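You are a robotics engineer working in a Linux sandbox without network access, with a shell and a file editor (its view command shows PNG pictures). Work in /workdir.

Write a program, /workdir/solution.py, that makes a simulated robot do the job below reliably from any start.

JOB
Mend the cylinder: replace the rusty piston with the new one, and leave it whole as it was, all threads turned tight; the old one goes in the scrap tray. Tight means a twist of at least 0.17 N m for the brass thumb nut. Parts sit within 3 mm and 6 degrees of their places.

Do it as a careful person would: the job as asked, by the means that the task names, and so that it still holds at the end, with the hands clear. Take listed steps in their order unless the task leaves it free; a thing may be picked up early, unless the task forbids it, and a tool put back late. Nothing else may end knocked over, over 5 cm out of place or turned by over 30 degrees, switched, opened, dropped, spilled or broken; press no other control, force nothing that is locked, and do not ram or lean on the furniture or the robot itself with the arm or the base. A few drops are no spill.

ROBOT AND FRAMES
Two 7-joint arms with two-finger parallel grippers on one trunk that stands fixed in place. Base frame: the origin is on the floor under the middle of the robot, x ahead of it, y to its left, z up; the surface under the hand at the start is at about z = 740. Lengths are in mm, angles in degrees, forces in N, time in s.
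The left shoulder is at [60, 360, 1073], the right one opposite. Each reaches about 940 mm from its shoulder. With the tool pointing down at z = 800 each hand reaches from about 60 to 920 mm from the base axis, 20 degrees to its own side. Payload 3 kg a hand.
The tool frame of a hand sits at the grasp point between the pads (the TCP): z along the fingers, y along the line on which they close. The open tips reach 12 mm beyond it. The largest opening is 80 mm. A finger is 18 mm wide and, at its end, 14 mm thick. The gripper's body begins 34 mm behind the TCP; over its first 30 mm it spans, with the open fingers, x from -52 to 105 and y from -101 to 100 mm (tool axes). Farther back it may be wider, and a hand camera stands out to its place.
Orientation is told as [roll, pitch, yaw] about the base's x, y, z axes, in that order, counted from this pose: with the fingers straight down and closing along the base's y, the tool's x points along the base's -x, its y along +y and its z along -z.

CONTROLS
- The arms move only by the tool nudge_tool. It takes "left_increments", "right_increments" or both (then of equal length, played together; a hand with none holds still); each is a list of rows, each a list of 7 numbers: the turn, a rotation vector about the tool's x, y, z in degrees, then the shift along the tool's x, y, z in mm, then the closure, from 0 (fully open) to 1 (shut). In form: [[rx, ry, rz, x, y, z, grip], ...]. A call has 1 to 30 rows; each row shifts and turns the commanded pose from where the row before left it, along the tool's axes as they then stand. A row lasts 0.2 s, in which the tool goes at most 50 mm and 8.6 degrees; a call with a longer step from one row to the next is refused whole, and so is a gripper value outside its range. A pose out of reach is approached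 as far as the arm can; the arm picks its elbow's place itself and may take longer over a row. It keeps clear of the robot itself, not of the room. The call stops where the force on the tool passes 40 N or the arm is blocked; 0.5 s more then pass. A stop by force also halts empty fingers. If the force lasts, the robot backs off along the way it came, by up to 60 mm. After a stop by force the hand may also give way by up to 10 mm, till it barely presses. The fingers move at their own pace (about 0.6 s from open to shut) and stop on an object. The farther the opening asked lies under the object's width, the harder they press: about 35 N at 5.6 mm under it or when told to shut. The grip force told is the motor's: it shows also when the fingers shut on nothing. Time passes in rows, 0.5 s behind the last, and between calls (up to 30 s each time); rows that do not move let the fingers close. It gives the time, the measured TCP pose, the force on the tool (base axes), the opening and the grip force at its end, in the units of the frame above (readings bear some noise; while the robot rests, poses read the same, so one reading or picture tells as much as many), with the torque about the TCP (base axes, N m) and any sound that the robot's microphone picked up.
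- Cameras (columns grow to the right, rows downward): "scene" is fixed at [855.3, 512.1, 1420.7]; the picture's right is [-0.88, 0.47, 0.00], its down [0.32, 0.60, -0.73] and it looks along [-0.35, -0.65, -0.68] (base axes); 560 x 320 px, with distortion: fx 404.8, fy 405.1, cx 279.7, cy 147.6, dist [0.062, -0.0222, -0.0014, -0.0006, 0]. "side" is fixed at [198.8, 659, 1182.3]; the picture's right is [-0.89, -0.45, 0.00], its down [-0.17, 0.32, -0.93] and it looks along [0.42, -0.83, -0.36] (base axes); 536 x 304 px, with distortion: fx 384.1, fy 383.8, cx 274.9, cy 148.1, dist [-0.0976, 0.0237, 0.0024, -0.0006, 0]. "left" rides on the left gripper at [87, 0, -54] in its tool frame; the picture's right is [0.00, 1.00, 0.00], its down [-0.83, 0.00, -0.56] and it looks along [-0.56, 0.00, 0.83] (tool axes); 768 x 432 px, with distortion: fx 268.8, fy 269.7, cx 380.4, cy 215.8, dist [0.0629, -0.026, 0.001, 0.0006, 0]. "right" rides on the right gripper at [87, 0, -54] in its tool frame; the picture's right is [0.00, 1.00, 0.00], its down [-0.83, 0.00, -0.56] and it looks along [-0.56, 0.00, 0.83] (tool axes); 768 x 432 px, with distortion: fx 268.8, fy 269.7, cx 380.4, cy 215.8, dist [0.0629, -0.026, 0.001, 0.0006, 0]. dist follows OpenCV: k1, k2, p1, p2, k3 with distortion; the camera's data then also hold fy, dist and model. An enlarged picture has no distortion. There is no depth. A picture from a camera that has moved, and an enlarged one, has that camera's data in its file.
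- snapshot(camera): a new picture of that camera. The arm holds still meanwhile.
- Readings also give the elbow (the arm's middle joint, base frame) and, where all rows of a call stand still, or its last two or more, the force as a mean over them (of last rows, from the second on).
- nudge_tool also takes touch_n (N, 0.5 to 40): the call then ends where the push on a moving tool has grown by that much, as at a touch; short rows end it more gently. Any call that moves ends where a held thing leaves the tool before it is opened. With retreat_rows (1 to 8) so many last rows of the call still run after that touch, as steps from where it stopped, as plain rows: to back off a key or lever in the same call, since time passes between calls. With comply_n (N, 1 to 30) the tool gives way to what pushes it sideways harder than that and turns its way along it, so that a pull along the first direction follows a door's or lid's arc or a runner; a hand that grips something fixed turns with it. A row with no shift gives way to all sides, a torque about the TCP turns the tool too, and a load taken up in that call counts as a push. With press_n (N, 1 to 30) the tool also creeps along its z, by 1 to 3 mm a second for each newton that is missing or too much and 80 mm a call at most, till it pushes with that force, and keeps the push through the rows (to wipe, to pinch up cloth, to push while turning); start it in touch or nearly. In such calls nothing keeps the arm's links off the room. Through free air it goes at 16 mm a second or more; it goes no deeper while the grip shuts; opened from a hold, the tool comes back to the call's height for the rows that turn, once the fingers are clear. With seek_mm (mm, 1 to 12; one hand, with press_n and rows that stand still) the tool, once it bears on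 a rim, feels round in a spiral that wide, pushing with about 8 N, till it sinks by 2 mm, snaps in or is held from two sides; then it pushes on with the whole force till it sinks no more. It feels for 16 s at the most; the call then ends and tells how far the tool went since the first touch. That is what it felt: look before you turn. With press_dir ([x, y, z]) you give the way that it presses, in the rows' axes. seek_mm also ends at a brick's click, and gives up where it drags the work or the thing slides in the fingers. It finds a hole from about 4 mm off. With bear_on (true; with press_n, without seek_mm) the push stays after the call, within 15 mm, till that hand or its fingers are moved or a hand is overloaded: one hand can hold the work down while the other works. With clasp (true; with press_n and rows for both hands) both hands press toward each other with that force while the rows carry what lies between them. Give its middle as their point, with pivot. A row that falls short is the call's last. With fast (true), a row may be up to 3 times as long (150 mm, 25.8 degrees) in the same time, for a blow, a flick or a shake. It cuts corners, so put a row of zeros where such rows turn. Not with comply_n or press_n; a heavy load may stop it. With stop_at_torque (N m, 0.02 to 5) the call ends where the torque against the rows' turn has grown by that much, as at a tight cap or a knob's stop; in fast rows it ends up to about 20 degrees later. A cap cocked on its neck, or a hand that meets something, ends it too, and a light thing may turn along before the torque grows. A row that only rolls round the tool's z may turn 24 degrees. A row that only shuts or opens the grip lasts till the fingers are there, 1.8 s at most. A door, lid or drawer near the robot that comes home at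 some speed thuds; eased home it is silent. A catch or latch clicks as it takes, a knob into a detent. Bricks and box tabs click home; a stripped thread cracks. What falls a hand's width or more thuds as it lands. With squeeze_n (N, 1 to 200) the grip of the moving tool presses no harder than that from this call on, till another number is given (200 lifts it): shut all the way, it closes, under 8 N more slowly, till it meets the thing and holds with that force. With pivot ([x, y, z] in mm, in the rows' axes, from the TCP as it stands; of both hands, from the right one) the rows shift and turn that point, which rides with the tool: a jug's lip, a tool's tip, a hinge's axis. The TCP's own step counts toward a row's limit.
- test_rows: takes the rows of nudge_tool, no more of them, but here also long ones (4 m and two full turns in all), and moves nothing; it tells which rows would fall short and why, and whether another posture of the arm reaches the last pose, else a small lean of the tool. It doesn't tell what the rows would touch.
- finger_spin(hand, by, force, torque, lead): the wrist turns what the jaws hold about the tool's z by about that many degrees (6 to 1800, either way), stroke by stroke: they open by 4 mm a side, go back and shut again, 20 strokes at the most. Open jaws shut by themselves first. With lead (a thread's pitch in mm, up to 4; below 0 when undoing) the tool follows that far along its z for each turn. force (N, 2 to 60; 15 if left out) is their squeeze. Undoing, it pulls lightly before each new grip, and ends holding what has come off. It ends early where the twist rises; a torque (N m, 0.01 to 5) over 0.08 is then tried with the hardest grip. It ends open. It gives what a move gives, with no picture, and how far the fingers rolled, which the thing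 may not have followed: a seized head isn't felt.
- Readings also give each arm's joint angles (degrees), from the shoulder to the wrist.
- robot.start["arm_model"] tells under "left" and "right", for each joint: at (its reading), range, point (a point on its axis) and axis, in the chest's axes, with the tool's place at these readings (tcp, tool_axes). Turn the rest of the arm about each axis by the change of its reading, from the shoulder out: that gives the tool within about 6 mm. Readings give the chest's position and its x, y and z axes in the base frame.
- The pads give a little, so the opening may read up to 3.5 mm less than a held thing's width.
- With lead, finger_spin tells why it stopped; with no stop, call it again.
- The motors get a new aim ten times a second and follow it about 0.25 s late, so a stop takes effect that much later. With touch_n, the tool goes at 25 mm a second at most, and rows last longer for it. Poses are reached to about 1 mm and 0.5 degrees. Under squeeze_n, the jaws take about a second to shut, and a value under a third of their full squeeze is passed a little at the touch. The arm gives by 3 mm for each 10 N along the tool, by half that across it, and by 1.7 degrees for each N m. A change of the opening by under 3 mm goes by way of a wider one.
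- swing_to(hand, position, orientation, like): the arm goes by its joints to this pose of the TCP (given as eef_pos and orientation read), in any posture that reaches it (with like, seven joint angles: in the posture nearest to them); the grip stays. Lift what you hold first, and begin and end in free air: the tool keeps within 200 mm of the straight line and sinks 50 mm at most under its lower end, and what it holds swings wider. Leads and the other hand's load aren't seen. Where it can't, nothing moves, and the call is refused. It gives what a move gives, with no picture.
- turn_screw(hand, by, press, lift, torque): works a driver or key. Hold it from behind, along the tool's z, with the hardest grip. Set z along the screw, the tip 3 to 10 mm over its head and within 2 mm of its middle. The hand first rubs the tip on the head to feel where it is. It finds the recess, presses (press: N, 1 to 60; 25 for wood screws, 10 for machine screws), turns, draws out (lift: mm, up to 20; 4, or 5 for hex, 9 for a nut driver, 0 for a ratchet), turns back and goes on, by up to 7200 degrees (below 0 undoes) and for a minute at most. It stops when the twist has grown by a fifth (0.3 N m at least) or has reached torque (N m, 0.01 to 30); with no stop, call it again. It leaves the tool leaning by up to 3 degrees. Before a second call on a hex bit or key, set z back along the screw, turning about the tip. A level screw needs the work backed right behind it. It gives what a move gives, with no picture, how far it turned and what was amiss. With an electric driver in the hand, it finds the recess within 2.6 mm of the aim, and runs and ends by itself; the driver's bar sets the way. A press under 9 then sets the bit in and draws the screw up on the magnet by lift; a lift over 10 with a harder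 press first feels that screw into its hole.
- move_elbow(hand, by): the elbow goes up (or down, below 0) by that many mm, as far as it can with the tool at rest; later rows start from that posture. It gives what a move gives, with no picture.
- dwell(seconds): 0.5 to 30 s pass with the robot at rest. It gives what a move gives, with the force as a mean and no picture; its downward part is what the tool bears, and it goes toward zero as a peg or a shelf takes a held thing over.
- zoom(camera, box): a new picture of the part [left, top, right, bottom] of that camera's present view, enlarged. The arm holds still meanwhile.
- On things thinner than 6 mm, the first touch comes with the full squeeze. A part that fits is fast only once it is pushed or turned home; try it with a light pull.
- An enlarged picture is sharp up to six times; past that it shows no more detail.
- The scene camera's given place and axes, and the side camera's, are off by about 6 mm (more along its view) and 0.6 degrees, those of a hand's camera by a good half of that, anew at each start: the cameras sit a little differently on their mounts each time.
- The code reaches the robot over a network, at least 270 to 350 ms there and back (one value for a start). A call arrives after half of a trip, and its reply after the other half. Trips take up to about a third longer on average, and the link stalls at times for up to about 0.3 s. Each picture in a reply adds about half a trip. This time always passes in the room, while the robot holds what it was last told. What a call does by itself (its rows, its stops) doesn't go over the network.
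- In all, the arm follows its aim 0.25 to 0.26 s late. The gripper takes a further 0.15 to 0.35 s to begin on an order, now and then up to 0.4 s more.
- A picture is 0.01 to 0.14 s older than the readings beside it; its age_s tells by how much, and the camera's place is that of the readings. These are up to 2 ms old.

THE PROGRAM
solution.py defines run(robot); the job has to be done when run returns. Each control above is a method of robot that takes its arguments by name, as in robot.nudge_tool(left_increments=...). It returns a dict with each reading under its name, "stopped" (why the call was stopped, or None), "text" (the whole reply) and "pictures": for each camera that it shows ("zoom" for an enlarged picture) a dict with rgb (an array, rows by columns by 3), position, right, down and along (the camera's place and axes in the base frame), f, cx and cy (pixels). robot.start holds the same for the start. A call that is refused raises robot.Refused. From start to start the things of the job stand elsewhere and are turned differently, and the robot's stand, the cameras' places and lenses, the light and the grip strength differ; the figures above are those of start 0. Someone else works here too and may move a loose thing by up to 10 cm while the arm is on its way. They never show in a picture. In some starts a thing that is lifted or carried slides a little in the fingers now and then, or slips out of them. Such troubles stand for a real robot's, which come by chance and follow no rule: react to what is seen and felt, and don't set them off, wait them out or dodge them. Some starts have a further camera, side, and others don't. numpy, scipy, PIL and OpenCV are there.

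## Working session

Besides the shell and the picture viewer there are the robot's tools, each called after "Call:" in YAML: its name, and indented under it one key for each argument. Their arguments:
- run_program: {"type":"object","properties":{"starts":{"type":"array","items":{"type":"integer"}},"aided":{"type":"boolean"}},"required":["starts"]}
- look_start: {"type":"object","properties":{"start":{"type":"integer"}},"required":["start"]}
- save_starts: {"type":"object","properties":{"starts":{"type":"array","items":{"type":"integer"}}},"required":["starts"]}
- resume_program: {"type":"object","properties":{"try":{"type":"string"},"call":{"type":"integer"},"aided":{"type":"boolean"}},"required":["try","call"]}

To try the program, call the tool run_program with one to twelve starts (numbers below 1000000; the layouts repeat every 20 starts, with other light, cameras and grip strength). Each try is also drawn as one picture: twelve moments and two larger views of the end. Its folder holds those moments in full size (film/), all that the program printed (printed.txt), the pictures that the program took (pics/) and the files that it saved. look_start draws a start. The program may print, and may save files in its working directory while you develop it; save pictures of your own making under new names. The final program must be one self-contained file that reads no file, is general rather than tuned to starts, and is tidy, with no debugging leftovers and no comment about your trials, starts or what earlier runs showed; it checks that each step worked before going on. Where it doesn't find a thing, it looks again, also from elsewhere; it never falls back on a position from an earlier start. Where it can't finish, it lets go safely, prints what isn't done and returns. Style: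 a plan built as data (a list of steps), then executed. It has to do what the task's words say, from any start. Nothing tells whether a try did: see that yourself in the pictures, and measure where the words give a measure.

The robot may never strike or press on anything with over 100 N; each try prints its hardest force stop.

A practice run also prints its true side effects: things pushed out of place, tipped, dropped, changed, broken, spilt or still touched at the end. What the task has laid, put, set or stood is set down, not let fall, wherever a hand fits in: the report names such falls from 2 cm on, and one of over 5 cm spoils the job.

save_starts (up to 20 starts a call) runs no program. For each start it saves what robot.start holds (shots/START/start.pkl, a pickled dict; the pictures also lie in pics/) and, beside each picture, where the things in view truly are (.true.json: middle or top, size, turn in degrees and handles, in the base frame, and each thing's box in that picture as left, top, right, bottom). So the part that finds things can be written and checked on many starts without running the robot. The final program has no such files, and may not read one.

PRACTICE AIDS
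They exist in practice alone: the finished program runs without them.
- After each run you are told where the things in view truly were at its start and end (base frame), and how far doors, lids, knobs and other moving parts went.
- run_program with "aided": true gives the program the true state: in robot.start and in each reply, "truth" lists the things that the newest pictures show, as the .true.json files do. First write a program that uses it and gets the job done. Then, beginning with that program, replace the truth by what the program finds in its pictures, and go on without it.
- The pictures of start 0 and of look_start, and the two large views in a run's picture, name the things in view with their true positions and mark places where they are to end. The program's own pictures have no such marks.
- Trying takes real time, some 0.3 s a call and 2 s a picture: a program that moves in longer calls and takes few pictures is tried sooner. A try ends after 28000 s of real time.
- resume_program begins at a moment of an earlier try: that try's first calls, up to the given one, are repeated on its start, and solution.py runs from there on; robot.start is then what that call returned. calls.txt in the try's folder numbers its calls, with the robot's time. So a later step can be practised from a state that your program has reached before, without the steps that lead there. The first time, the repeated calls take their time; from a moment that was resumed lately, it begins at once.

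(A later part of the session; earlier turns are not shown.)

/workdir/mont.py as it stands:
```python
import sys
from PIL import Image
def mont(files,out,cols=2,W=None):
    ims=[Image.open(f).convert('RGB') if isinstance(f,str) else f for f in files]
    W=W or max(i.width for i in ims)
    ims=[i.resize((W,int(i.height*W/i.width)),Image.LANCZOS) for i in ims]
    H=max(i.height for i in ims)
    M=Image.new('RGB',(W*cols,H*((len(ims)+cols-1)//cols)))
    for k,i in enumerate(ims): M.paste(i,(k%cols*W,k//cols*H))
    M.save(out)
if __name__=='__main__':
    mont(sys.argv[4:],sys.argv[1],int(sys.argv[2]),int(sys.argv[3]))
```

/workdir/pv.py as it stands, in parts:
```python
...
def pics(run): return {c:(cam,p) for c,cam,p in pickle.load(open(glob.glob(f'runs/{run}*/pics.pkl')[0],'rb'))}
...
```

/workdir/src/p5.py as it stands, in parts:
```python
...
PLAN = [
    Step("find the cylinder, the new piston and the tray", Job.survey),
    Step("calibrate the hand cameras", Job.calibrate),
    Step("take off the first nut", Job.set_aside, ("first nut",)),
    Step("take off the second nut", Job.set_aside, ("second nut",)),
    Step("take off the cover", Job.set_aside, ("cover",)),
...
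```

```bash
cd /workdir; for s in 24 25 26 27 28 29 30 31 32 33 34 36; do echo == $s; grep -E "Setback|SLIDE|seek|CURVE" runs/011_start$s/printed.txt | cut -c1-150 | sed 's/Setback while trying to//' | uniq -c; sed -n '/STEP 10/,/PROBE/p' runs/011_start$s/printed.txt | grep TURNED | awk '{printf "%.1f ", $2} END {print ""}'; done
```

```text
== 24
      1   #197 t471.4 r n3 {'press_n': 8.0, 'seek_mm': 4.0, 'press_dir': [np.float64(-0.001745328365898309), np.float64(0.0017453257076118663), np.float64(0.9
      1   #236 t575.6 r n3 {'press_n': 8.0, 'seek_mm': 4.0, 'press_dir': [np.float64(-0.0034906514152237326), np.float64(-0.0), np.float64(0.9999939076577906)
      1  tighten the second nut: the second nut is not tight yet.
      1 CURVE first nut 1 1.0:-0.35 2.4:-0.33 3.9:-0.27 5.6:-0.13 7.1:-0.11 8.5:-0.22 10.0:-0.21 11.6:-0.15 13.3:-0.06 14.9:-0.13
      1 CURVE second nut 1 1.0:-0.24 2.2:-0.23 4.0:-0.23 5.2:-0.27 6.9:-0.16 8.5:-0.18 9.9:-0.20 11.6:-0.09 13.0:-0.17 14.7:-0.16
      1 CURVE first nut -1 -1.0:0.06 -2.8:-0.08 -4.1:0.10 -5.5:0.08 -6.9:0.26 -8.1:0.29 -9.8:0.29 -11.1:0.43 -12.8:0.38 -14.0:0.29
      1 CURVE second nut -1 -1.2:-0.03 -2.6:0.01 -4.0:0.10 -5.3:0.17 -7.0:0.08 -8.5:0.21 -9.9:0.11 -11.3:0.07 -12.8:0.26 -14.3:0.06
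237.2 5.5 91.8 39.6 11.9 17.7 
== 25
      1  take off the second nut: the second nut slipped out of the fingers.
      5  take off the second nut: no hand can bring the second nut to the mat.

== 26
      1   #200 t482.2 l n3 {'press_n': 8.0, 'seek_mm': 4.0, 'press_dir': [np.float64(-0.0), np.float64(-0.0034906514152237326), np.float64(0.9999939076577905)
      6  screw on the second nut: the cylinder is not where it was last seen.

== 27
      1 SLIDE [-0.16  0.17 -2.61] [-0.    0.27 -0.  ]
      1   #167 t449.8 l n3 {'press_n': 8.0, 'seek_mm': 4.0, 'press_dir': [np.float64(-0.003490651415223732), np.float64(0.0017453177327606353), np.float64(0.9
      6  tighten the first nut: something is in the way of the left hand.

== 28
      1  take off the second nut: the second nut does not come away.
      1  take off the second nut: something is in the way of the left hand.
      1   #261 t627.0 l n3 {'press_n': 8.0, 'seek_mm': 4.0, 'press_dir': [np.float64(0.0017453283658983086), np.float64(-0.001745325707611866), np.float64(0.9
      1  tighten the second nut: the second nut is not tight yet.
      1 CURVE first nut 1 1.4:-0.15 2.5:-0.26 3.9:-0.32 5.4:-0.48 6.9:-0.44 8.5:-0.43 10.0:-0.24 11.5:-0.23 13.2:-0.32 14.4:-0.13
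      1 CURVE second nut 1 1.5:0.04 3.0:0.03 4.4:-0.05 5.7:-0.15 7.0:-0.17 8.5:-0.19 10.0:-0.24 11.5:-0.21 13.0:-0.18 14.3:-0.18
      1 CURVE first nut -1 -0.9:0.41 -2.2:0.50 -3.9:0.31 -5.5:0.22 -6.9:0.29 -8.6:0.10 -9.9:0.22 -11.7:0.25 -13.0:0.27 -14.9:0.25
      1 CURVE second nut -1 -0.7:0.19 -2.4:0.15 -3.9:0.15 -5.3:0.17 -6.8:0.10 -8.4:0.16 -9.9:0.17 -11.4:0.11 -12.9:0.09 -14.4:0.01
211.2 9.1 104.2 39.5 -0.0 21.8 
== 29
      1   #171 t432.6 r n3 {'press_n': 8.0, 'seek_mm': 4.0, 'press_dir': [np.float64(-0.003490651415223732), np.float64(-0.003490630148980776), np.float64(0.9
      1  tighten the second nut: the second nut is not tight yet.
      1 CURVE first nut 1 1.0:-0.18 2.2:-0.21 4.1:-0.04 5.6:-0.13 7.0:-0.02 8.8:-0.04 10.5:-0.09 11.4:-0.19 13.1:-0.29 14.4:-0.32
      1 CURVE second nut 1 1.2:-0.18 2.6:-0.26 4.3:-0.18 5.7:-0.15 7.4:-0.16 8.9:-0.14 10.5:-0.10 12.0:-0.06 13.4:-0.04 15.0:-0.06
      1 CURVE first nut -1 -1.2:0.27 -2.4:0.08 -4.3:0.25 -5.7:0.04 -7.2:0.10 -8.6:-0.10 -10.4:-0.01 -12.0:-0.02 -13.4:-0.07 -14.9:0.13
      1 CURVE second nut -1 -1.2:0.18 -2.6:0.13 -4.0:0.13 -5.6:0.16 -7.0:0.11 -8.8:0.14 -10.2:0.07 -11.6:0.02 -13.1:0.12 -14.6:0.02
206.5 8.3 92.8 39.5 1.6 22.5 
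== 30
      1   #164 t436.9 l n3 {'press_n': 8.0, 'seek_mm': 4.0, 'press_dir': [np.float64(-0.0), np.float64(-0.001745328365898309), np.float64(0.9999984769132877)]
      1   #188 t484.7 l n3 {'press_n': 8.0, 'seek_mm': 4.0, 'press_dir': [np.float64(-0.0), np.float64(-0.0), np.float64(1.0)]} p[527.4, -8.5, 849.0] o[-0.4, 
      6  screw on the second nut: the cylinder is not where it was last seen.

== 31
      1  tighten the second nut: the second nut is not tight yet.
      1 CURVE first nut 1 1.4:-0.20 3.0:-0.09 4.5:-0.10 6.1:-0.04 7.8:-0.03 9.0:0.08 10.5:-0.14 11.9:-0.17 13.2:-0.08 14.5:-0.28
      1 CURVE second nut 1 1.1:-0.13 2.5:-0.18 4.1:-0.13 5.4:-0.16 6.8:-0.18 8.4:-0.19 9.9:-0.19 11.6:-0.18 12.8:-0.15 14.6:-0.27
      1 CURVE first nut -1 -1.3:0.23 -2.6:0.09 -4.4:0.11 -5.9:0.18 -7.4:0.12 -8.9:0.20 -10.4:-0.02 -12.1:0.09 -13.6:0.05 -15.0:0.06
      1 CURVE second nut -1 -1.2:0.10 -2.6:0.13 -4.0:0.08 -5.7:0.21 -7.1:0.20 -8.7:0.12 -10.1:0.10 -11.5:0.19 -13.3:0.13 -14.7:0.20
201.3 6.8 100.9 39.7 1.4 11.3 
== 32
      1 SLIDE [  5.44  -0.01 -28.11] [-0.   -5.29  0.  ]
      1  take off the cover: the cover slid in the fingers.
      1  take off the cover: the cover slipped out of the fingers.
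      4  take off the cover: no hand can bring the cover to the mat.

== 33
      1  put the rusty piston in the tray: the tray is not where it was last seen.
      1   #200 t486.1 l n3 {'press_n': 8.0, 'seek_mm': 4.0, 'press_dir': [np.float64(0.003490651415223732), np.float64(0.006981217765734763), np.float64(0.999
      1  tighten the second nut: the second nut is not tight yet.
      1 CURVE first nut 1 1.2:-0.14 2.4:-0.30 3.8:-0.40 5.5:-0.39 6.9:-0.50 8.5:-0.40 9.8:-0.38 11.7:-0.26 12.9:-0.15 14.5:-0.19
      1 CURVE second nut 1 1.2:-0.15 2.5:-0.16 4.2:-0.17 5.5:-0.08 7.3:-0.19 8.5:-0.21 10.2:-0.17 11.6:-0.18 13.2:-0.20 14.6:-0.10
      1 CURVE first nut -1 -0.9:0.42 -2.5:0.44 -4.1:0.36 -5.7:0.36 -7.5:0.28 -8.8:0.28 -10.3:0.16 -11.7:0.28 -13.4:0.31 -14.7:0.05
      1 CURVE second nut -1 -1.6:0.01 -3.1:0.06 -4.5:0.21 -5.8:0.16 -7.3:0.08 -8.9:0.19 -10.5:0.17 -12.0:0.15 -13.4:0.11 -14.9:0.09
231.5 7.3 92.2 39.8 11.7 2.6 
== 34
      1   #216 t547.2 l n3 {'press_n': 8.0, 'seek_mm': 4.0, 'press_dir': [np.float64(0.0017453283658983088), np.float64(-0.001745325707611866), np.float64(0.9
      1  tighten the second nut: the second nut is not tight yet.
      1 CURVE first nut 1 1.3:-0.07 2.6:-0.06 4.2:-0.30 5.4:-0.37 7.0:-0.25 8.4:-0.39 10.2:-0.24 11.3:-0.24 13.2:-0.32 14.6:-0.35
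      1 CURVE second nut 1 1.3:-0.09 2.7:-0.08 4.2:-0.04 6.0:-0.04 7.5:0.04 9.0:-0.06 10.3:-0.16 11.6:-0.18 12.9:-0.21 14.7:-0.21
      1 CURVE first nut -1 -0.8:0.25 -2.7:0.20 -3.9:0.13 -5.6:0.35 -7.3:0.20 -8.7:0.23 -10.3:0.18 -11.7:0.05 -13.3:0.12 -14.8:-0.01
      1 CURVE second nut -1 -1.2:0.14 -2.6:0.09 -4.0:0.06 -5.6:0.10 -7.2:0.02 -8.7:0.13 -10.2:0.10 -11.7:0.08 -13.1:0.02 -14.7:0.08
221.3 9.0 117.5 39.7 7.7 7.2 
== 36
      1  screw on the first nut: something is in the way of the left hand.
      1   #229 t570.4 l n3 {'press_n': 8.0, 'seek_mm': 4.0, 'press_dir': [np.float64(0.003490651415223732), np.float64(-0.00523593193213612), np.float64(0.999
      1  tighten the second nut: the second nut is not tight yet.
      1 CURVE first nut 1 1.3:-0.15 3.1:-0.14 4.6:-0.02 6.1:-0.06 7.6:-0.05 9.3:0.17 10.8:-0.06 12.3:-0.16 13.6:-0.19 14.7:-0.26
      1 CURVE second nut 1 1.8:0.07 3.1:-0.05 4.4:-0.12 5.8:-0.09 7.2:-0.29 8.9:-0.15 10.2:-0.18 11.9:-0.17 13.2:-0.18 14.5:-0.12
      1 CURVE first nut -1 -1.2:0.12 -2.6:0.27 -4.4:0.02 -5.9:0.13 -7.4:-0.07 -9.1:-0.10 -10.4:-0.02 -12.3:0.01 -13.5:-0.07 -14.8:0.01
      1 CURVE second nut -1 -1.3:0.16 -2.8:0.09 -4.2:0.10 -5.7:0.17 -7.2:0.02 -8.8:0.09 -10.3:0.14 -11.6:0.14 -13.1:0.11 -14.7:0.16
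216.8 12.1 108.5 39.4 1.5 8.5 
```

```bash
cd /workdir; for s in 24 28 29 33; do echo == $s; sed -n '/STEP 10/,$p' runs/011_start$s/printed.txt | grep -E "TURNED|TRUTH brass|TRUTH cylinder cover|CURVE|STEP|stop_at" | cut -c1-150 | sed -e "s/{'squeeze_n': 25.0, //; s/p\[.*F\[/F[/; s/STOP.*/STOP/"; done | head -120
```

```text
== 24
STEP 10 at call 256: tighten the first nut
  #261 t655.8 r n30 'stop_at_torque': 0.15} F[-2.7, -2.6, 3.7] Tz0.02 op24.5 j7 -23.2
  #262 t660.2 r n21 'stop_at_torque': 0.15} F[0.6, -0.2, 0.1] Tz-0.09 op23.9 j7 45.9 S
     TURNED 237.19965093609906
  #264 t664.4 r n27 {'stop_at_torque': 0.25} F[-0.6, 0.7, -0.5] Tz-0.04 op23.8 j7 51.1 STOP
     TURNED 5.500349070280798
     TRUTH cylinder cover (495.0, -127.0, 841.0) 0 -101.0
     TRUTH brass thumb nut (487.0, -171.0, 855.0) 0 -44.0
STEP 11 at call 267: tighten the second nut
  #273 t685.9 r n30 'stop_at_torque': 0.15} F[0.0, 0.1, 0.5] Tz-0.05 op23.9 j7 -92.4 S
     TURNED 91.79965094035231
  #275 t696.5 r n27 {'stop_at_torque': 0.25} F[-0.4, -0.3, 0.1] Tz0.13 op23.6 j7 -54.6
     TURNED 39.59965093290907
     TRUTH brass thumb nut (503.0, -85.0, 856.0) 0 45.0
  #285 t713.4 r n30 'stop_at_torque': 0.15} F[0.9, 1.4, -0.6] Tz-0.06 op23.7 j7 -164.9
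     TURNED 11.899476396705296
  #287 t719.8 r n27 {'stop_at_torque': 0.25} F[-1.0, 0.7, 1.2] Tz-0.08 op23.5 j7 -148.8 STOP
     TURNED 17.700349065495942
     TRUTH brass thumb nut (503.0, -85.0, 856.0) 0 28.0
STEP 12 at call 290: take the hands away
CURVE first nut 1 1.0:-0.35 2.4:-0.33 3.9:-0.27 5.6:-0.13 7.1:-0.11 8.5:-0.22 10.0:-0.21 11.6:-0.15 13.3:-0.06 14.9:-0.13
CURVE second nut 1 1.0:-0.24 2.2:-0.23 4.0:-0.23 5.2:-0.27 6.9:-0.16 8.5:-0.18 9.9:-0.20 11.6:-0.09 13.0:-0.17 14.7:-0.16
     TRUTH brass thumb nut (503.0, -84.0, 855.0) 0 23.0
CURVE first nut -1 -1.0:0.06 -2.8:-0.08 -4.1:0.10 -5.5:0.08 -6.9:0.26 -8.1:0.29 -9.8:0.29 -11.1:0.43 -12.8:0.38 -14.0:0.29
     TRUTH brass thumb nut (487.0, -171.0, 855.0) 0 -42.0
CURVE second nut -1 -1.2:-0.03 -2.6:0.01 -4.0:0.10 -5.3:0.17 -7.0:0.08 -8.5:0.21 -9.9:0.11 -11.3:0.07 -12.8:0.26 -14.3:0.06
     TRUTH brass thumb nut (503.0, -84.0, 856.0) 0 30.0
== 28
STEP 10 at call 280: tighten the first nut
  #287 t712.0 l n30 'stop_at_torque': 0.15} F[-0.1, -0.9, 0.4] Tz0.02 op24.4 j7 -57.8
  #288 t715.4 l n20 'stop_at_torque': 0.15} F[0.0, 0.1, -0.1] Tz0.02 op24.0 j7 -97.7 STO
     TURNED 211.2013962577303
  #290 t721.1 l n27 {'stop_at_torque': 0.25} F[0.1, 1.2, 0.6] Tz-0.07 op23.9 j7 -106.1 STOP
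     TURNED 9.09965093450407
     TRUTH brass thumb nut (702.0, 15.0, 855.0) 0 -134.0
STEP 11 at call 293: tighten the second nut
  #299 t743.9 l n30 'stop_at_torque': 0.15} F[-0.4, -0.2, -0.3] Tz-0.08 op24.0 j7 1.8 ST
     TURNED 104.19999999999997
  #301 t755.5 l n27 {'stop_at_torque': 0.25} F[-1.5, 0.7, 0.3] Tz0.16 op23.7 j7 -34.0
     TURNED 39.50017453301382
     TRUTH brass thumb nut (701.0, 103.0, 856.0) 0 70.0
  #309 t769.8 l n30 'stop_at_torque': 0.15} F[1.8, -1.2, 0.3] Tz0.15 op24.5 j7 96.4 STOP
     TURNED -0.00017453407711798263
  #311 t776.3 l n27 {'stop_at_torque': 0.25} F[-1.4, 2.0, 0.8] Tz0.02 op23.5 j7 76.3 STOP
     TURNED 21.80017453301381
     TRUTH brass thumb nut (701.0, 103.0, 856.0) 0 47.0
STEP 12 at call 314: take the hands away
CURVE first nut 1 1.4:-0.15 2.5:-0.26 3.9:-0.32 5.4:-0.48 6.9:-0.44 8.5:-0.43 10.0:-0.24 11.5:-0.23 13.2:-0.32 14.4:-0.13
     TRUTH brass thumb nut (702.0, 15.0, 855.0) 0 -135.0
CURVE second nut 1 1.5:0.04 3.0:0.03 4.4:-0.05 5.7:-0.15 7.0:-0.17 8.5:-0.19 10.0:-0.24 11.5:-0.21 13.0:-0.18 14.3:-0.18
     TRUTH brass thumb nut (701.0, 103.0, 856.0) 0 40.0
CURVE first nut -1 -0.9:0.41 -2.2:0.50 -3.9:0.31 -5.5:0.22 -6.9:0.29 -8.6:0.10 -9.9:0.22 -11.7:0.25 -13.0:0.27 -14.9:0.25
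     TRUTH brass thumb nut (702.0, 15.0, 855.0) 0 -133.0
CURVE second nut -1 -0.7:0.19 -2.4:0.15 -3.9:0.15 -5.3:0.17 -6.8:0.10 -8.4:0.16 -9.9:0.17 -11.4:0.11 -12.9:0.09 -14.4:0.01
== 29
STEP 10 at call 244: tighten the first nut
  #250 t641.1 r n30 'stop_at_torque': 0.15} F[-2.5, -2.6, 0.7] Tz0.03 op24.3 j7 -23.2
  #251 t643.6 r n21 'stop_at_torque': 0.15} F[0.1, 0.7, -0.5] Tz-0.12 op24.3 j7 17.9 STO
     TURNED 206.49947640149026
  #253 t649.0 r n27 {'stop_at_torque': 0.25} F[0.0, -0.8, 0.6] Tz-0.06 op24.0 j7 26.0 STOP
     TURNED 8.300000000000002
     TRUTH cylinder cover (461.0, -138.0, 841.0) 0 -86.0
     TRUTH brass thumb nut (465.0, -182.0, 855.0) 0 -5.0
STEP 11 at call 256: tighten the second nut
  #262 t668.7 r n30 'stop_at_torque': 0.15} F[0.9, -0.1, 0.0] Tz-0.05 op23.9 j7 -90.9 ST
     TURNED 92.79999999999998
  #264 t680.5 r n27 {'stop_at_torque': 0.25} F[0.4, -0.6, -0.4] Tz0.24 op23.8 j7 -53.0
     TURNED 39.500000000000014
     TRUTH brass thumb nut (457.0, -94.0, 856.0) 0 75.0
  #273 t696.2 r n30 'stop_at_torque': 0.15} F[0.9, -0.1, 1.3] Tz-0.05 op24.2 j7 -175.2
     TURNED 1.5999999999999943
  #275 t702.7 r n27 {'stop_at_torque': 0.25} F[-0.3, -0.3, -0.2] Tz-0.21 op23.5 j7 -154.4 STOP
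     TURNED 22.5
     TRUTH brass thumb nut (457.0, -94.0, 856.0) 0 65.0
STEP 12 at call 278: take the hands away
CURVE first nut 1 1.0:-0.18 2.2:-0.21 4.1:-0.04 5.6:-0.13 7.0:-0.02 8.8:-0.04 10.5:-0.09 11.4:-0.19 13.1:-0.29 14.4:-0.32
CURVE second nut 1 1.2:-0.18 2.6:-0.26 4.3:-0.18 5.7:-0.15 7.4:-0.16 8.9:-0.14 10.5:-0.10 12.0:-0.06 13.4:-0.04 15.0:-0.06
     TRUTH brass thumb nut (457.0, -94.0, 856.0) 0 62.0
CURVE first nut -1 -1.2:0.27 -2.4:0.08 -4.3:0.25 -5.7:0.04 -7.2:0.10 -8.6:-0.10 -10.4:-0.01 -12.0:-0.02 -13.4:-0.07 -14.9:0.13
     TRUTH brass thumb nut (465.0, -182.0, 855.0) 0 -4.0
CURVE second nut -1 -1.2:0.18 -2.6:0.13 -4.0:0.13 -5.6:0.16 -7.0:0.11 -8.8:0.14 -10.2:0.07 -11.6:0.02 -13.1:0.12 -14.6:0.02
== 33
STEP 10 at call 250: tighten the first nut
  #255 t656.3 l n30 'stop_at_torque': 0.15} F[-1.8, 3.9, 3.6] Tz-0.02 op24.6 j7 -45.2
  #256 t660.5 l n21 'stop_at_torque': 0.15} F[0.7, 0.2, 1.2] Tz-0.05 op23.8 j7 -105.6 
     TURNED 231.49965093609904
  #258 t665.6 l n27 {'stop_at_torque': 0.25} F[0.9, -0.5, -0.6] Tz-0.1 op23.7 j7 -112.4 STOP
     TURNED 7.2994763998953545
     TRUTH brass thumb nut (552.0, 66.0, 856.0) 0 -156.0
     TRUTH brass thumb nut (552.0, -22.0, 855.0) 0 -12.0
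STEP 11 at call 261: tighten the second nut
  #266 t687.4 l n30 'stop_at_torque': 0.15} F[0.4, -0.2, 0.4] Tz-0.07 op23.8 j7 19.9 STOP
     TURNED 92.19895279500561
  #268 t696.5 l n27 {'stop_at_torque': 0.25} F[-0.5, 1.2, 1.4] Tz0.13 op23.8 j7 -16.2
     TURNED 39.79982546592288
     TRUTH brass thumb nut (552.0, 66.0, 856.0) 0 72.0
  #277 t712.1 l n30 'stop_at_torque': 0.15} F[0.0, -0.6, 1.9] Tz-0.07 op24.1 j7 93.6 STOP
     TURNED 11.699825466986184
  #279 t715.1 l n27 {'stop_at_torque': 0.25} F[-0.5, 0.6, 2.3] Tz-0.08 op23.5 j7 91.3 STOP
     TURNED 2.6000000000000085
     TRUTH brass thumb nut (552.0, 66.0, 856.0) 0 69.0
STEP 12 at call 282: take the hands away
CURVE first nut 1 1.2:-0.14 2.4:-0.30 3.8:-0.40 5.5:-0.39 6.9:-0.50 8.5:-0.40 9.8:-0.38 11.7:-0.26 12.9:-0.15 14.5:-0.19
     TRUTH brass thumb nut (551.0, 66.0, 856.0) 0 69.0
     TRUTH brass thumb nut (552.0, -22.0, 855.0) 0 -13.0
CURVE second nut 1 1.2:-0.15 2.5:-0.16 4.2:-0.17 5.5:-0.08 7.3:-0.19 8.5:-0.21 10.2:-0.17 11.6:-0.18 13.2:-0.20 14.6:-0.10
     TRUTH brass thumb nut (552.0, 66.0, 856.0) 0 60.0
CURVE first nut -1 -0.9:0.42 -2.5:0.44 -4.1:0.36 -5.7:0.36 -7.5:0.28 -8.8:0.28 -10.3:0.16 -11.7:0.28 -13.4:0.31 -14.7:0.05
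     TRUTH brass thumb nut (552.0, 66.0, 856.0) 0 61.0
     TRUTH brass thumb nut (552.0, -22.0, 855.0) 0 -11.0
CURVE second nut -1 -1.6:0.01 -3.1:0.06 -4.5:0.21 -5.8:0.16 -7.3:0.08 -8.9:0.19 -10.5:0.17 -12.0:0.15 -13.4:0.11 -14.9:0.09
     TRUTH brass thumb nut (552.0, 66.0, 856.0) 0 70.0
```

```bash
cd /workdir; ls runs/; cat dev/e3.py | head -40; grep -n -i "tight\|Tz\|torque" runs/00[4-6]*/printed.txt | cut -c1-200 | head -50
```

```text
002_start0
003_start0
004_start0
005_start0
006_start0
007_start0
008_start0
009_start0
010_start0
010_start21
010_start22
010_start23
011_start24
011_start25
011_start26
011_start27
011_start28
011_start29
011_start30
011_start31
011_start32
011_start33
011_start34
011_start36
import time
def run(robot):
    a=Arm(robot,'right'); a.grip=1.
    def j7(): return a.last['right_joint angles'][6]
    def roll(deg,g,st=24):
        n=int(np.ceil(abs(deg)/st)); return [[0,0,deg/n,0,0,0,g]]*n
    op=1-34/80
    def still(g,n=1): return [[0,0,0,0,0,0,g]]*n
    def nuts(d): return [(t['centre'],t['yaw'],t['tilt']) for t in d.get('truth',[]) if 'nut' in t['name']][1:]
    a.go(a.p+[0,0,-7])
    d=a.nudge([[0,0,0,0,0,1.,1]]*14,touch_n=4); a.show('touch'); print(d['text'][:100],nuts(d))
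    d=a.nudge(still(1,3)); a.show('still'); print(d.get('right_mean force'))
    d=a.nudge(still(1,3),press_n=4); a.show('press'); print(d.get('right_mean force'),d['text'][:100],nuts(d))
    for i in range(10):
        d=a.nudge(still(1)+roll(288,1),squeeze_n=15,stop_at_torque=0.15); a.show('turn'); print(j7(),nuts(d),d['text'][:100] if d['stopped'] else '')
        if d['stopped']: break
        d=a.nudge([[0,0,0,0,0,-2,1]]+still(1,3)); a.show('pull'); print(d.get('right_mean force'))
        d=a.nudge([[0,0,0,0,0,2,1]]+still(op)+roll(-288,op)+[[0,0,0,0,0,.8,op]])
    d=a.nudge(still(1,3)); a.show('still')
    for sq in (15,25):
        d=a.nudge(still(op)+roll(-48,op)+still(1),squeeze_n=sq); a.show('regrip')
        for k in range(3):
            d=a.nudge(roll(10,1,3)); a.show('more'); print(nuts(d),[l for l in d['text'].split('\n') if 'sound' in l or 'heard' in l])
    print(d['text'])
    d=a.nudge(still(op))
runs/005_start0/printed.txt:42:turn t 178.4 p [509.4 -11.5 863.1] err [ -0.3  -0.6 -15. ] o [0.0, -0.3, 37.6] F [-1.3, 0.6, 1.0] T [0.06, -0.02, -0.04] open 24.0 gf 13.7 stop stopped in row 10 (right 
runs/005_start0/printed.txt:66:left_wrist_torque: [0.02, 0.0, -0.02]
runs/005_start0/printed.txt:74:right_wrist_torque: [-0.02, -0.09, 0.07]
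runs/006_start0/printed.txt:23:['right_eef_pos', 'right_orientation', 'right_ft_force', 'right_mean force', 'right_wrist_torque', 'right_opening', 'right_grip_force', 'right_joint angles', 'right_elbo
runs/006_start0/printed.txt:24:spin t 265.1 p [510.3 -13.6 864.2] err [ 0.3 -2.5  1.1] o [-0.2, 0.4, -77.1] F [0.5, -0.7, 0.2] T [0.01, 0.01, -0.01] open 57.6 gf 0.0 stop the twist at the wrist rose t
runs/006_start0/printed.txt:25:[([510.0, -14.0, 855.0], -1.0, 0)] ['fingers rolled: 118.0', 'strokes: 6', 'stopped: the twist at the wrist rose to the torque asked for']
```

```bash
cd /workdir; f() { cut -c1-200 | sed -e "s/'squeeze_n'/sq/; s/'touch_n'/tn/; s/{'camera': //; s/stopped in row//; s/(.... hand)://; s/(..... hand)://"; }; echo == 25; grep -B9 -m1 "Setback" runs/011_start25/printed.txt | f; echo == 28;  grep -B9 -A8 -m1 "Setback" runs/011_start28/printed.txt | f; echo == 32; grep -B12 -A3 -m1 "Setback" runs/011_start32/printed.txt | f; echo == 36; grep -B5 -m1 "Setback" runs/011_start36/printed.txt | f; echo == 33; grep -B8 -A6 -m1 "Setback" runs/011_start33/printed.txt | f; grep "TRUTH scrap" runs/011_start33/printed.txt; echo; grep -B1 seek_mm runs/011*/printed.txt | sed -e "s/{'press_n.*]} //" | f | cut -c11-150
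```

```text
== 25
  #90 t273.3 l n4  p[521.5, 50.9, 873.1] o[-0.2, 0.2, 65.4] F[0.44, -0.24, -0.07] Tz-0.02 op24.3 j7 90.9
  #91 zoom 'left', 'box': [284, 245, 459, 417]}
     TRUTH demonstration cylinder (545.0, 13.0, 805.0) 0 -59.0
     TRUTH brass thumb nut (522.0, 51.0, 865.0) 0 71.0
     TRUTH rusty piston (545.0, 13.0, 833.0) 0 -59.0
     fit_outline: brass n1 [521.08  51.44 857.33] yaw 65.41 tilt 0.4 miss 0.05 d [-0.08 -0.09 -0.84]
     see_grip: [ 0.11  0.04 15.84] vs grip [-0.  0. 15.] turn [-0.    0.22 -0.  ]
  #92 t275.5 l n4 {tn: 9.0} p[522.1, 50.4, 883.9] o[-0.2, 0.2, 65.4] F[-0.2, 0.6, -0.3] Tz-0.03 op24.3 j7 91.6
  #93 t277.8 l n21  p[507.8, 2.8, 912.2] o[0.2, 0.3, 37.4] F[-0.5, -1.5, -0.2] Tz-0.01 op0.0 j7 70.1 STOP  7  the held thing left the tool
Setback while trying to take off the second nut: the second nut slipped out of the fingers.
== 28
     TRUTH new piston (637.0, 357.0, 799.0) 0 -27.0
     TRUTH cylinder cover (700.0, 59.0, 841.0) 0 -89.0
     TRUTH brass thumb nut (701.0, 103.0, 857.0) 0 123.0
     TRUTH scrap tray (724.0, -118.0, 767.0) 0 -88.0
     fit_outline: brass n1 [700.   101.09 850.42] yaw 77.31 tilt 0.4 miss 0.09 d [0.16 0.02 0.43]
     see_grip: [-0.05 -0.15 14.57] vs grip [-0.  0. 15.] turn [ 0.   -0.36  0.  ]
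  #84 t227.2 l n6 {tn: 9.0} p[700.4, 101.7, 865.1] o[0.1, -0.1, 77.6] F[-1.7, -2.9, -0.3] Tz0.02 op24.0 j7 95.1 STOP  3  TOUCH
  #85 t228.3 l n1  p[700.4, 101.7, 865.1] o[0.1, -0.1, 77.6] F[-2.41, -3.46, -0.47] Tz0.06 op24.0 j7 95.1
  #86 t230.5 l n1  p[700.4, 101.7, 865.1] o[0.1, -0.1, 77.8] F[-0.05, -0.21, -0.03] Tz0.03 op32.9 j7 95.2
Setback while trying to take off the second nut: the second nut does not come away.
  #87 t232.0 l n3  p[699.5, 104.0, 910.5] o[0.1, -0.1, 77.3] F[-0.5, -0.3, -1.4] Tz0.0 op32.9 j7 95.0
  #88 t235.4 l n13  p[591.2, 112.7, 1009.2] o[0.1, -0.3, -25.7] F[-0.2, -0.2, -0.5] Tz-0.02 op32.9 j7 0.1
  #89 snapshot 'left'}
     TRUTH brass thumb nut (701.0, 103.0, 857.0) 0 124.0
     fit_plate: 80.0 [700.31  58.75 752.  ] yaw 90.81 tilt 0.0 d [-1.38  0.04] 0.19
     best_grip: second nut -> mat: left [701.21 102.71 863.  ] yaw -21.87 tilt 180.0
  #90 t238.0 l n5  p[702.0, 103.6, 917.8] o[-0.1, 0.5, -21.4] F[0.2, -0.1, 0.7] Tz-0.03 op32.9 j7 1.5
  #91 zoom 'left', 'box': [182, 45, 462, 279]}
== 32
  #113 t322.0 l n20 {tn: 9.0} p[681.9, 79.1, 907.8] o[0.0, 0.1, -87.6] F[0.3, 0.2, -2.0] Tz0.01 op49.9 j7 -59.8
  #114 t326.6 l n18  p[684.1, 389.9, 827.8] o[-0.3, -0.2, 2.6] F[-0.6, 0.1, 0.7] Tz0.03 op40.0 j7 -7.1
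     carry: [680. 390. 752.] yaw -177.22 tilt 0.0
  #115 zoom 'left', 'box': [295, 263, 465, 419]}
     TRUTH cylinder cover (683.0, 391.0, 765.0) 0 2.0
     TRUTH purple mini valve (728.0, 720.0, 749.0) 0 10.0
     TRUTH yellow light sensor (594.0, 719.0, 749.0) 0 -15.0
  #116 snapshot 'left'}
     fit_outline: brass n1 [683.83 389.45 804.49] yaw -177.21 tilt 0.3 miss 31.37 d [-0.01 -0.   -1.19]
     fit_outline: brass n1 [678.41 389.06 777.58] yaw -177.21 tilt 5.3 miss 9.32 d [ -5.43  -0.39 -28.11]
     see_grip: [ 5.6  -0.06 49.53] vs grip [ 0.09 -0.   22.  ] turn [-0.   -5.36  0.  ]
SLIDE [  5.44  -0.01 -28.11] [-0.   -5.29  0.  ]
Setback while trying to take off the cover: the cover slid in the fingers.
  #117 t329.0 l n7  p[683.6, 390.4, 827.5] o[-0.3, -0.1, 2.8] F[0.3, 0.3, -0.2] Tz0.0 op0.0 j7 -6.9 STOP  1  the held thing left the tool
Setback while trying to take off the cover: the cover slipped out of the fingers.
  #118 t330.5 l n1  p[683.6, 389.8, 827.5] o[-0.3, -0.1, 2.7] F[0.03, 0.16, -0.27] Tz0.01 op10.1 j7 -6.9
== 36
  #175 t437.7 l n1  p[514.8, 70.3, 1009.2] o[0.0, 0.3, -32.7] F[0.0, -0.27, -0.07] Tz0.03 op32.9 j7 -0.2
  #176 t440.8 l n11  p[500.7, -149.0, 826.1] o[-0.2, -0.1, -48.9] F[-1.3, 0.6, 0.4] Tz-0.01 op32.9 j7 3.6
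  #177 zoom 'left', 'box': [308, 161, 430, 285]}
     fit_outline: brass n1 [ 499.15 -149.47  752.  ] yaw -49.70 tilt 0.0 miss 0.07 d [-0.16 -0.04  0.  ]
  #178 t445.0 l n12 {tn: 6.0} p[497.9, -148.8, 764.4] o[0.3, 0.1, -49.4] F[0.2, 0.2, -0.5] Tz0.03 op32.9 j7 4.2 STOP  12  TOUCH
Setback while trying to screw on the first nut: something is in the way of the left hand.
== 33
     TRUTH rusty piston (672.0, -263.0, 854.0) 0 -118.0
     fit_outline: red n1 [ 686.35 -318.74  752.  ] yaw -35.51 tilt 0.0 miss 26.39 d [ 19.03 -16.1    0.  ]
     fit_outline: red n1 [ 681.45 -290.85  752.  ] yaw 54.20 tilt 0.0 miss 0.94 d [14.12 11.79  0.  ]
     fit_outline: red n1 [ 666.6  -299.75  752.  ] yaw 120.80 tilt 0.0 miss 16.62 d [-0.73  2.89  0.  ]
  #128 t348.9 r n13  p[452.2, -54.0, 1010.3] o[-0.2, -0.1, 37.5] F[0.6, -0.7, -1.7] Tz0.03 op11.4 j7 -1.8
  #129 snapshot 'right'}
     TRUTH rusty piston (452.0, -55.0, 986.0) 0 -90.0
     fit_plate: 80.0 [553.05  21.87 752.  ] yaw 90.29 tilt 0.0 d [ 1.21 -0.13] 0.29
Setback while trying to put the rusty piston in the tray: the tray is not where it was last seen.
  #130 t353.3 r n14  p[683.2, -291.0, 876.0] o[0.1, 0.1, 6.4] F[0.1, -0.2, -0.8] Tz-0.02 op11.4 j7 6.0
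     carry: [ 681.45 -290.85  756.  ] yaw 6.36 tilt 0.0
  #131 snapshot 'right'}
     TRUTH rusty piston (682.0, -291.0, 851.0) 0 -121.0
  #132 t356.9 r n11 {tn: 4.0} p[681.3, -290.8, 832.9] o[0.1, 0.2, 6.5] F[-0.6, -0.3, -1.7] Tz0.04 op11.4 j7 6.9
  #133 t359.2 r n10 {tn: 3.0} p[682.7, -290.7, 827.4] o[0.1, 0.2, 6.4] F[0.6, 0.1, -0.6] Tz0.03 op11.4 j7 7.0 STOP  7  TOUCH
     TRUTH scrap tray (682.0, -292.0, 767.0) 0 -126.0

tart24/printed.txt-  #196 t465.8 r n9 {tn: 5.0} p[488.0, -171.1, 873.8] o[-0.1, 0.1, -146.9] F[0.1, 0.2, 0.2] Tz-0.01 op23.4 j7 -166.5 STOP 
tart24/printed.txt:  #197 t471.4 r n3 p[486.1, -171.8, 869.5] o[0.0, 0.3, -146.9] F[-0.71, 0.09, 6.74] Tz0.01 op23.4 j7 -165.8 STOP  3  it s

tart24/printed.txt-  #235 t568.0 r n9 {tn: 5.0} p[504.4, -86.0, 874.6] o[0.0, 0.2, -138.6] F[-0.3, -0.2, -0.4] Tz0.01 op23.8 j7 -172.9 STOP 
tart24/printed.txt:  #236 t575.6 r n3 p[502.2, -85.1, 869.4] o[0.1, 0.1, -138.5] F[0.04, 0.23, 7.07] Tz0.01 op23.8 j7 -171.9 STOP  3  it san

tart26/printed.txt-  #199 t477.1 l n9 {tn: 5.0} p[534.1, 197.3, 872.2] o[0.2, 0.0, 80.1] F[-0.1, 0.7, -0.2] Tz-0.01 op23.7 j7 94.6 STOP  6  
tart26/printed.txt:  #200 t482.2 l n3 p[534.0, 197.7, 869.2] o[0.1, 0.2, 79.9] F[-1.82, 0.45, 7.01] Tz0.02 op23.6 j7 94.0 STOP  3  it sank a

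tart27/printed.txt-  #166 t429.3 l n30 {tn: 5.0} p[549.9, 112.0, 875.6] o[-0.1, 0.2, 43.4] F[0.5, -0.7, -2.2] Tz0.0 op49.6 j7 62.0 STOP  24 
tart27/printed.txt:  #167 t449.8 l n3 p[549.0, 111.0, 849.8] o[0.3, -0.1, 43.9] F[0.35, -0.79, 3.91] Tz-0.79 op49.6 j7 62.1

tart28/printed.txt-  #260 t620.6 l n9 {tn: 5.0} p[700.3, 102.5, 872.2] o[0.1, -0.1, 77.1] F[0.5, 0.9, 0.2] Tz-0.02 op23.9 j7 95.2 STOP  8  T
tart28/printed.txt:  #261 t627.0 l n3 p[701.0, 102.5, 869.5] o[0.2, -0.1, 77.1] F[-0.41, 2.46, 6.84] Tz0.0 op23.9 j7 95.1 STOP  3  it sank a

tart29/printed.txt-  #170 t423.3 r n30 {tn: 5.0} p[462.1, -139.7, 875.5] o[0.2, 0.2, 95.0] F[0.2, -0.2, -2.0] Tz0.0 op50.0 j7 -83.0 STOP  22
tart29/printed.txt:  #171 t432.6 r n3 p[460.4, -138.2, 849.4] o[-0.1, 0.2, 95.1] F[-2.21, 1.05, 2.36] Tz0.02 op50.0 j7 -89.0 STOP  3  it san

tart30/printed.txt-  #163 t418.9 l n30 {tn: 5.0} p[527.7, -8.5, 870.0] o[0.1, 0.0, -38.2] F[1.5, -0.6, -1.5] Tz0.0 op11.4 j7 1.6 STOP  29  T
tart30/printed.txt:  #164 t436.9 l n3 p[528.1, -6.4, 858.0] o[-0.7, -0.1, -37.0] F[0.95, 0.87, 6.38] Tz0.02 op11.5 j7 1.9

tart30/printed.txt-  #187 t477.9 l n30 {tn: 5.0} p[528.1, -8.2, 874.9] o[0.0, 0.0, 56.8] F[-0.2, -0.7, -3.1] Tz0.0 op50.0 j7 100.1 STOP  23 
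tart30/printed.txt:  #188 t484.7 l n3 p[527.4, -8.5, 849.0] o[-0.4, 0.2, 55.2] F[-2.06, 0.9, 2.73] Tz0.03 op50.0 j7 99.1 STOP  3  it sank an

tart33/printed.txt-  #199 t480.4 l n9 {tn: 5.0} p[552.2, -21.7, 872.1] o[-0.4, -0.2, 61.1] F[0.2, 1.9, -1.6] Tz0.01 op23.4 j7 92.0 STOP  6  
tart33/printed.txt:  #200 t486.1 l n3 p[552.0, -21.7, 869.3] o[-0.4, -0.2, 61.6] F[0.62, 1.42, 7.25] Tz-0.01 op23.3 j7 92.3 STOP  3  it sank

tart34/printed.txt-  #215 t542.2 l n10 {tn: 5.0} p[615.4, 46.1, 872.8] o[0.1, -0.1, 69.4] F[-0.7, 0.3, -0.6] Tz-0.01 op23.6 j7 98.4 STOP  7 
tart34/printed.txt:  #216 t547.2 l n3 p[614.9, 47.0, 869.2] o[0.3, 0.2, 69.5] F[0.45, 1.34, 6.42] Tz0.0 op23.6 j7 98.1 STOP  3  it sank and 

tart36/printed.txt-  #228 t565.3 l n9 {tn: 5.0} p[620.3, 45.9, 873.3] o[0.3, -0.2, 69.3] F[-0.6, 0.0, 0.9] Tz0.01 op23.6 j7 100.0 STOP  6  T
tart36/printed.txt:  #229 t570.4 l n3 p[619.6, 48.3, 868.2] o[0.0, -0.2, 69.3] F[-0.58, 1.79, 6.23] Tz-0.01 op23.6 j7 99.9 STOP  3  it sank 
```

```bash
cd /workdir; cat pv.py; python3 - <<'E'
import pv,cv2,numpy as np
from PIL import Image
ims=[]
for run,c in (("011_start26",245),("011_start30",257),("011_start32",115),("011_start32",116)):
    P=pv.pics(run)
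    if c in P:
        p=P[c]; p=p if isinstance(p,dict) else p[-1]
        im=p['rgb']; s=420/im.shape[0]; ims.append(cv2.resize(im,None,fx=s,fy=s))
Image.fromarray(np.hstack([i[:420] for i in ims])).save('my/t.png')
E
```

```text
import sys,pickle,glob
from mont import mont
from PIL import Image,ImageDraw
def pics(run): return {c:(cam,p) for c,cam,p in pickle.load(open(glob.glob(f'runs/{run}*/pics.pkl')[0],'rb'))}
def show(run,calls,out='my/t.png',cols=3,W=560):
    P=pics(run); ims=[]
    for c in calls:
        im=Image.fromarray(P[c][1]['rgb']); s=W/max(im.size); im=im.resize((int(im.width*s),int(im.height*s)),Image.LANCZOS)
        b=Image.new('RGB',(W,int(W*.8))); im.thumbnail(b.size); b.paste(im); ImageDraw.Draw(b).text((4,4),str(c),fill=(255,255,0)); ims.append(b)
    mont(ims,out,cols,W)
if __name__=='__main__': show(sys.argv[1],[int(a) for a in sys.argv[2:]])
```

View /workdir/my/t.png

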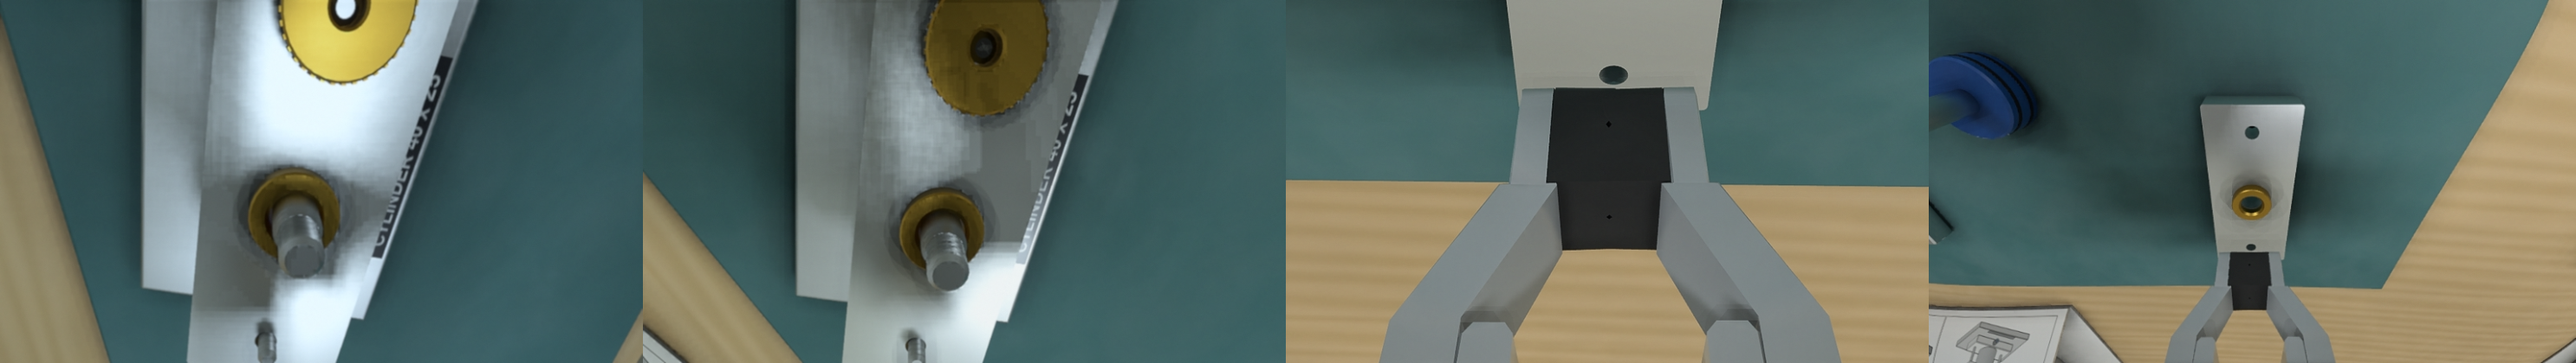

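```bash
cd /workdir
python3 - <<'E'
import pv,cv2,numpy as np,glob
from PIL import Image
P=pv.pics("010_start0")
print(sorted(glob.glob('runs/010_start0/film/*')))
a=Image.open(sorted(glob.glob('runs/010_start0/film/*'))[8]); print(a.size)
b=Image.open('start0/pics/000_scene.png'); print(b.size)
c=Image.fromarray(P[134][1]['rgb']); d=Image.fromarray(P[150][1]['rgb'])
W=Image.new('RGB',(1500,900))
W.paste(c.crop((230,100,530,330)).resize((750,575),Image.LANCZOS),(0,0))
d.thumbnail((750,575)); W.paste(d,(750,0))
W.paste(Image.fromarray(P[127][1]['rgb']).resize((578,325)) if 127 in P else c.resize((578,325)),(0,575))
W.paste(a.resize((578,325)),(750,575))
W.save('my/t.png')
E
ls pics my | head -40
```

```text
['runs/010_start0/film/00_0s.png', 'runs/010_start0/film/01_31s.png', 'runs/010_start0/film/02_61s.png', 'runs/010_start0/film/03_94s.png', 'runs/010_start0/film/04_126s.png', 'runs/010_start0/film/05_167s.png', 'runs/010_start0/film/06_218s.png', 'runs/010_start0/film/07_280s.png', 'runs/010_start0/film/08_352s.png', 'runs/010_start0/film/09_435s.png', 'runs/010_start0/film/10_547s.png', 'runs/010_start0/film/11_671s.png']
(640, 400)
(560, 320)
my:
a.png
l7.png
m_left0.png
m_left1.png
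m_right0.png
m_right1.png
m_scene0.png
m_scene1.png
t.png

pics:
```

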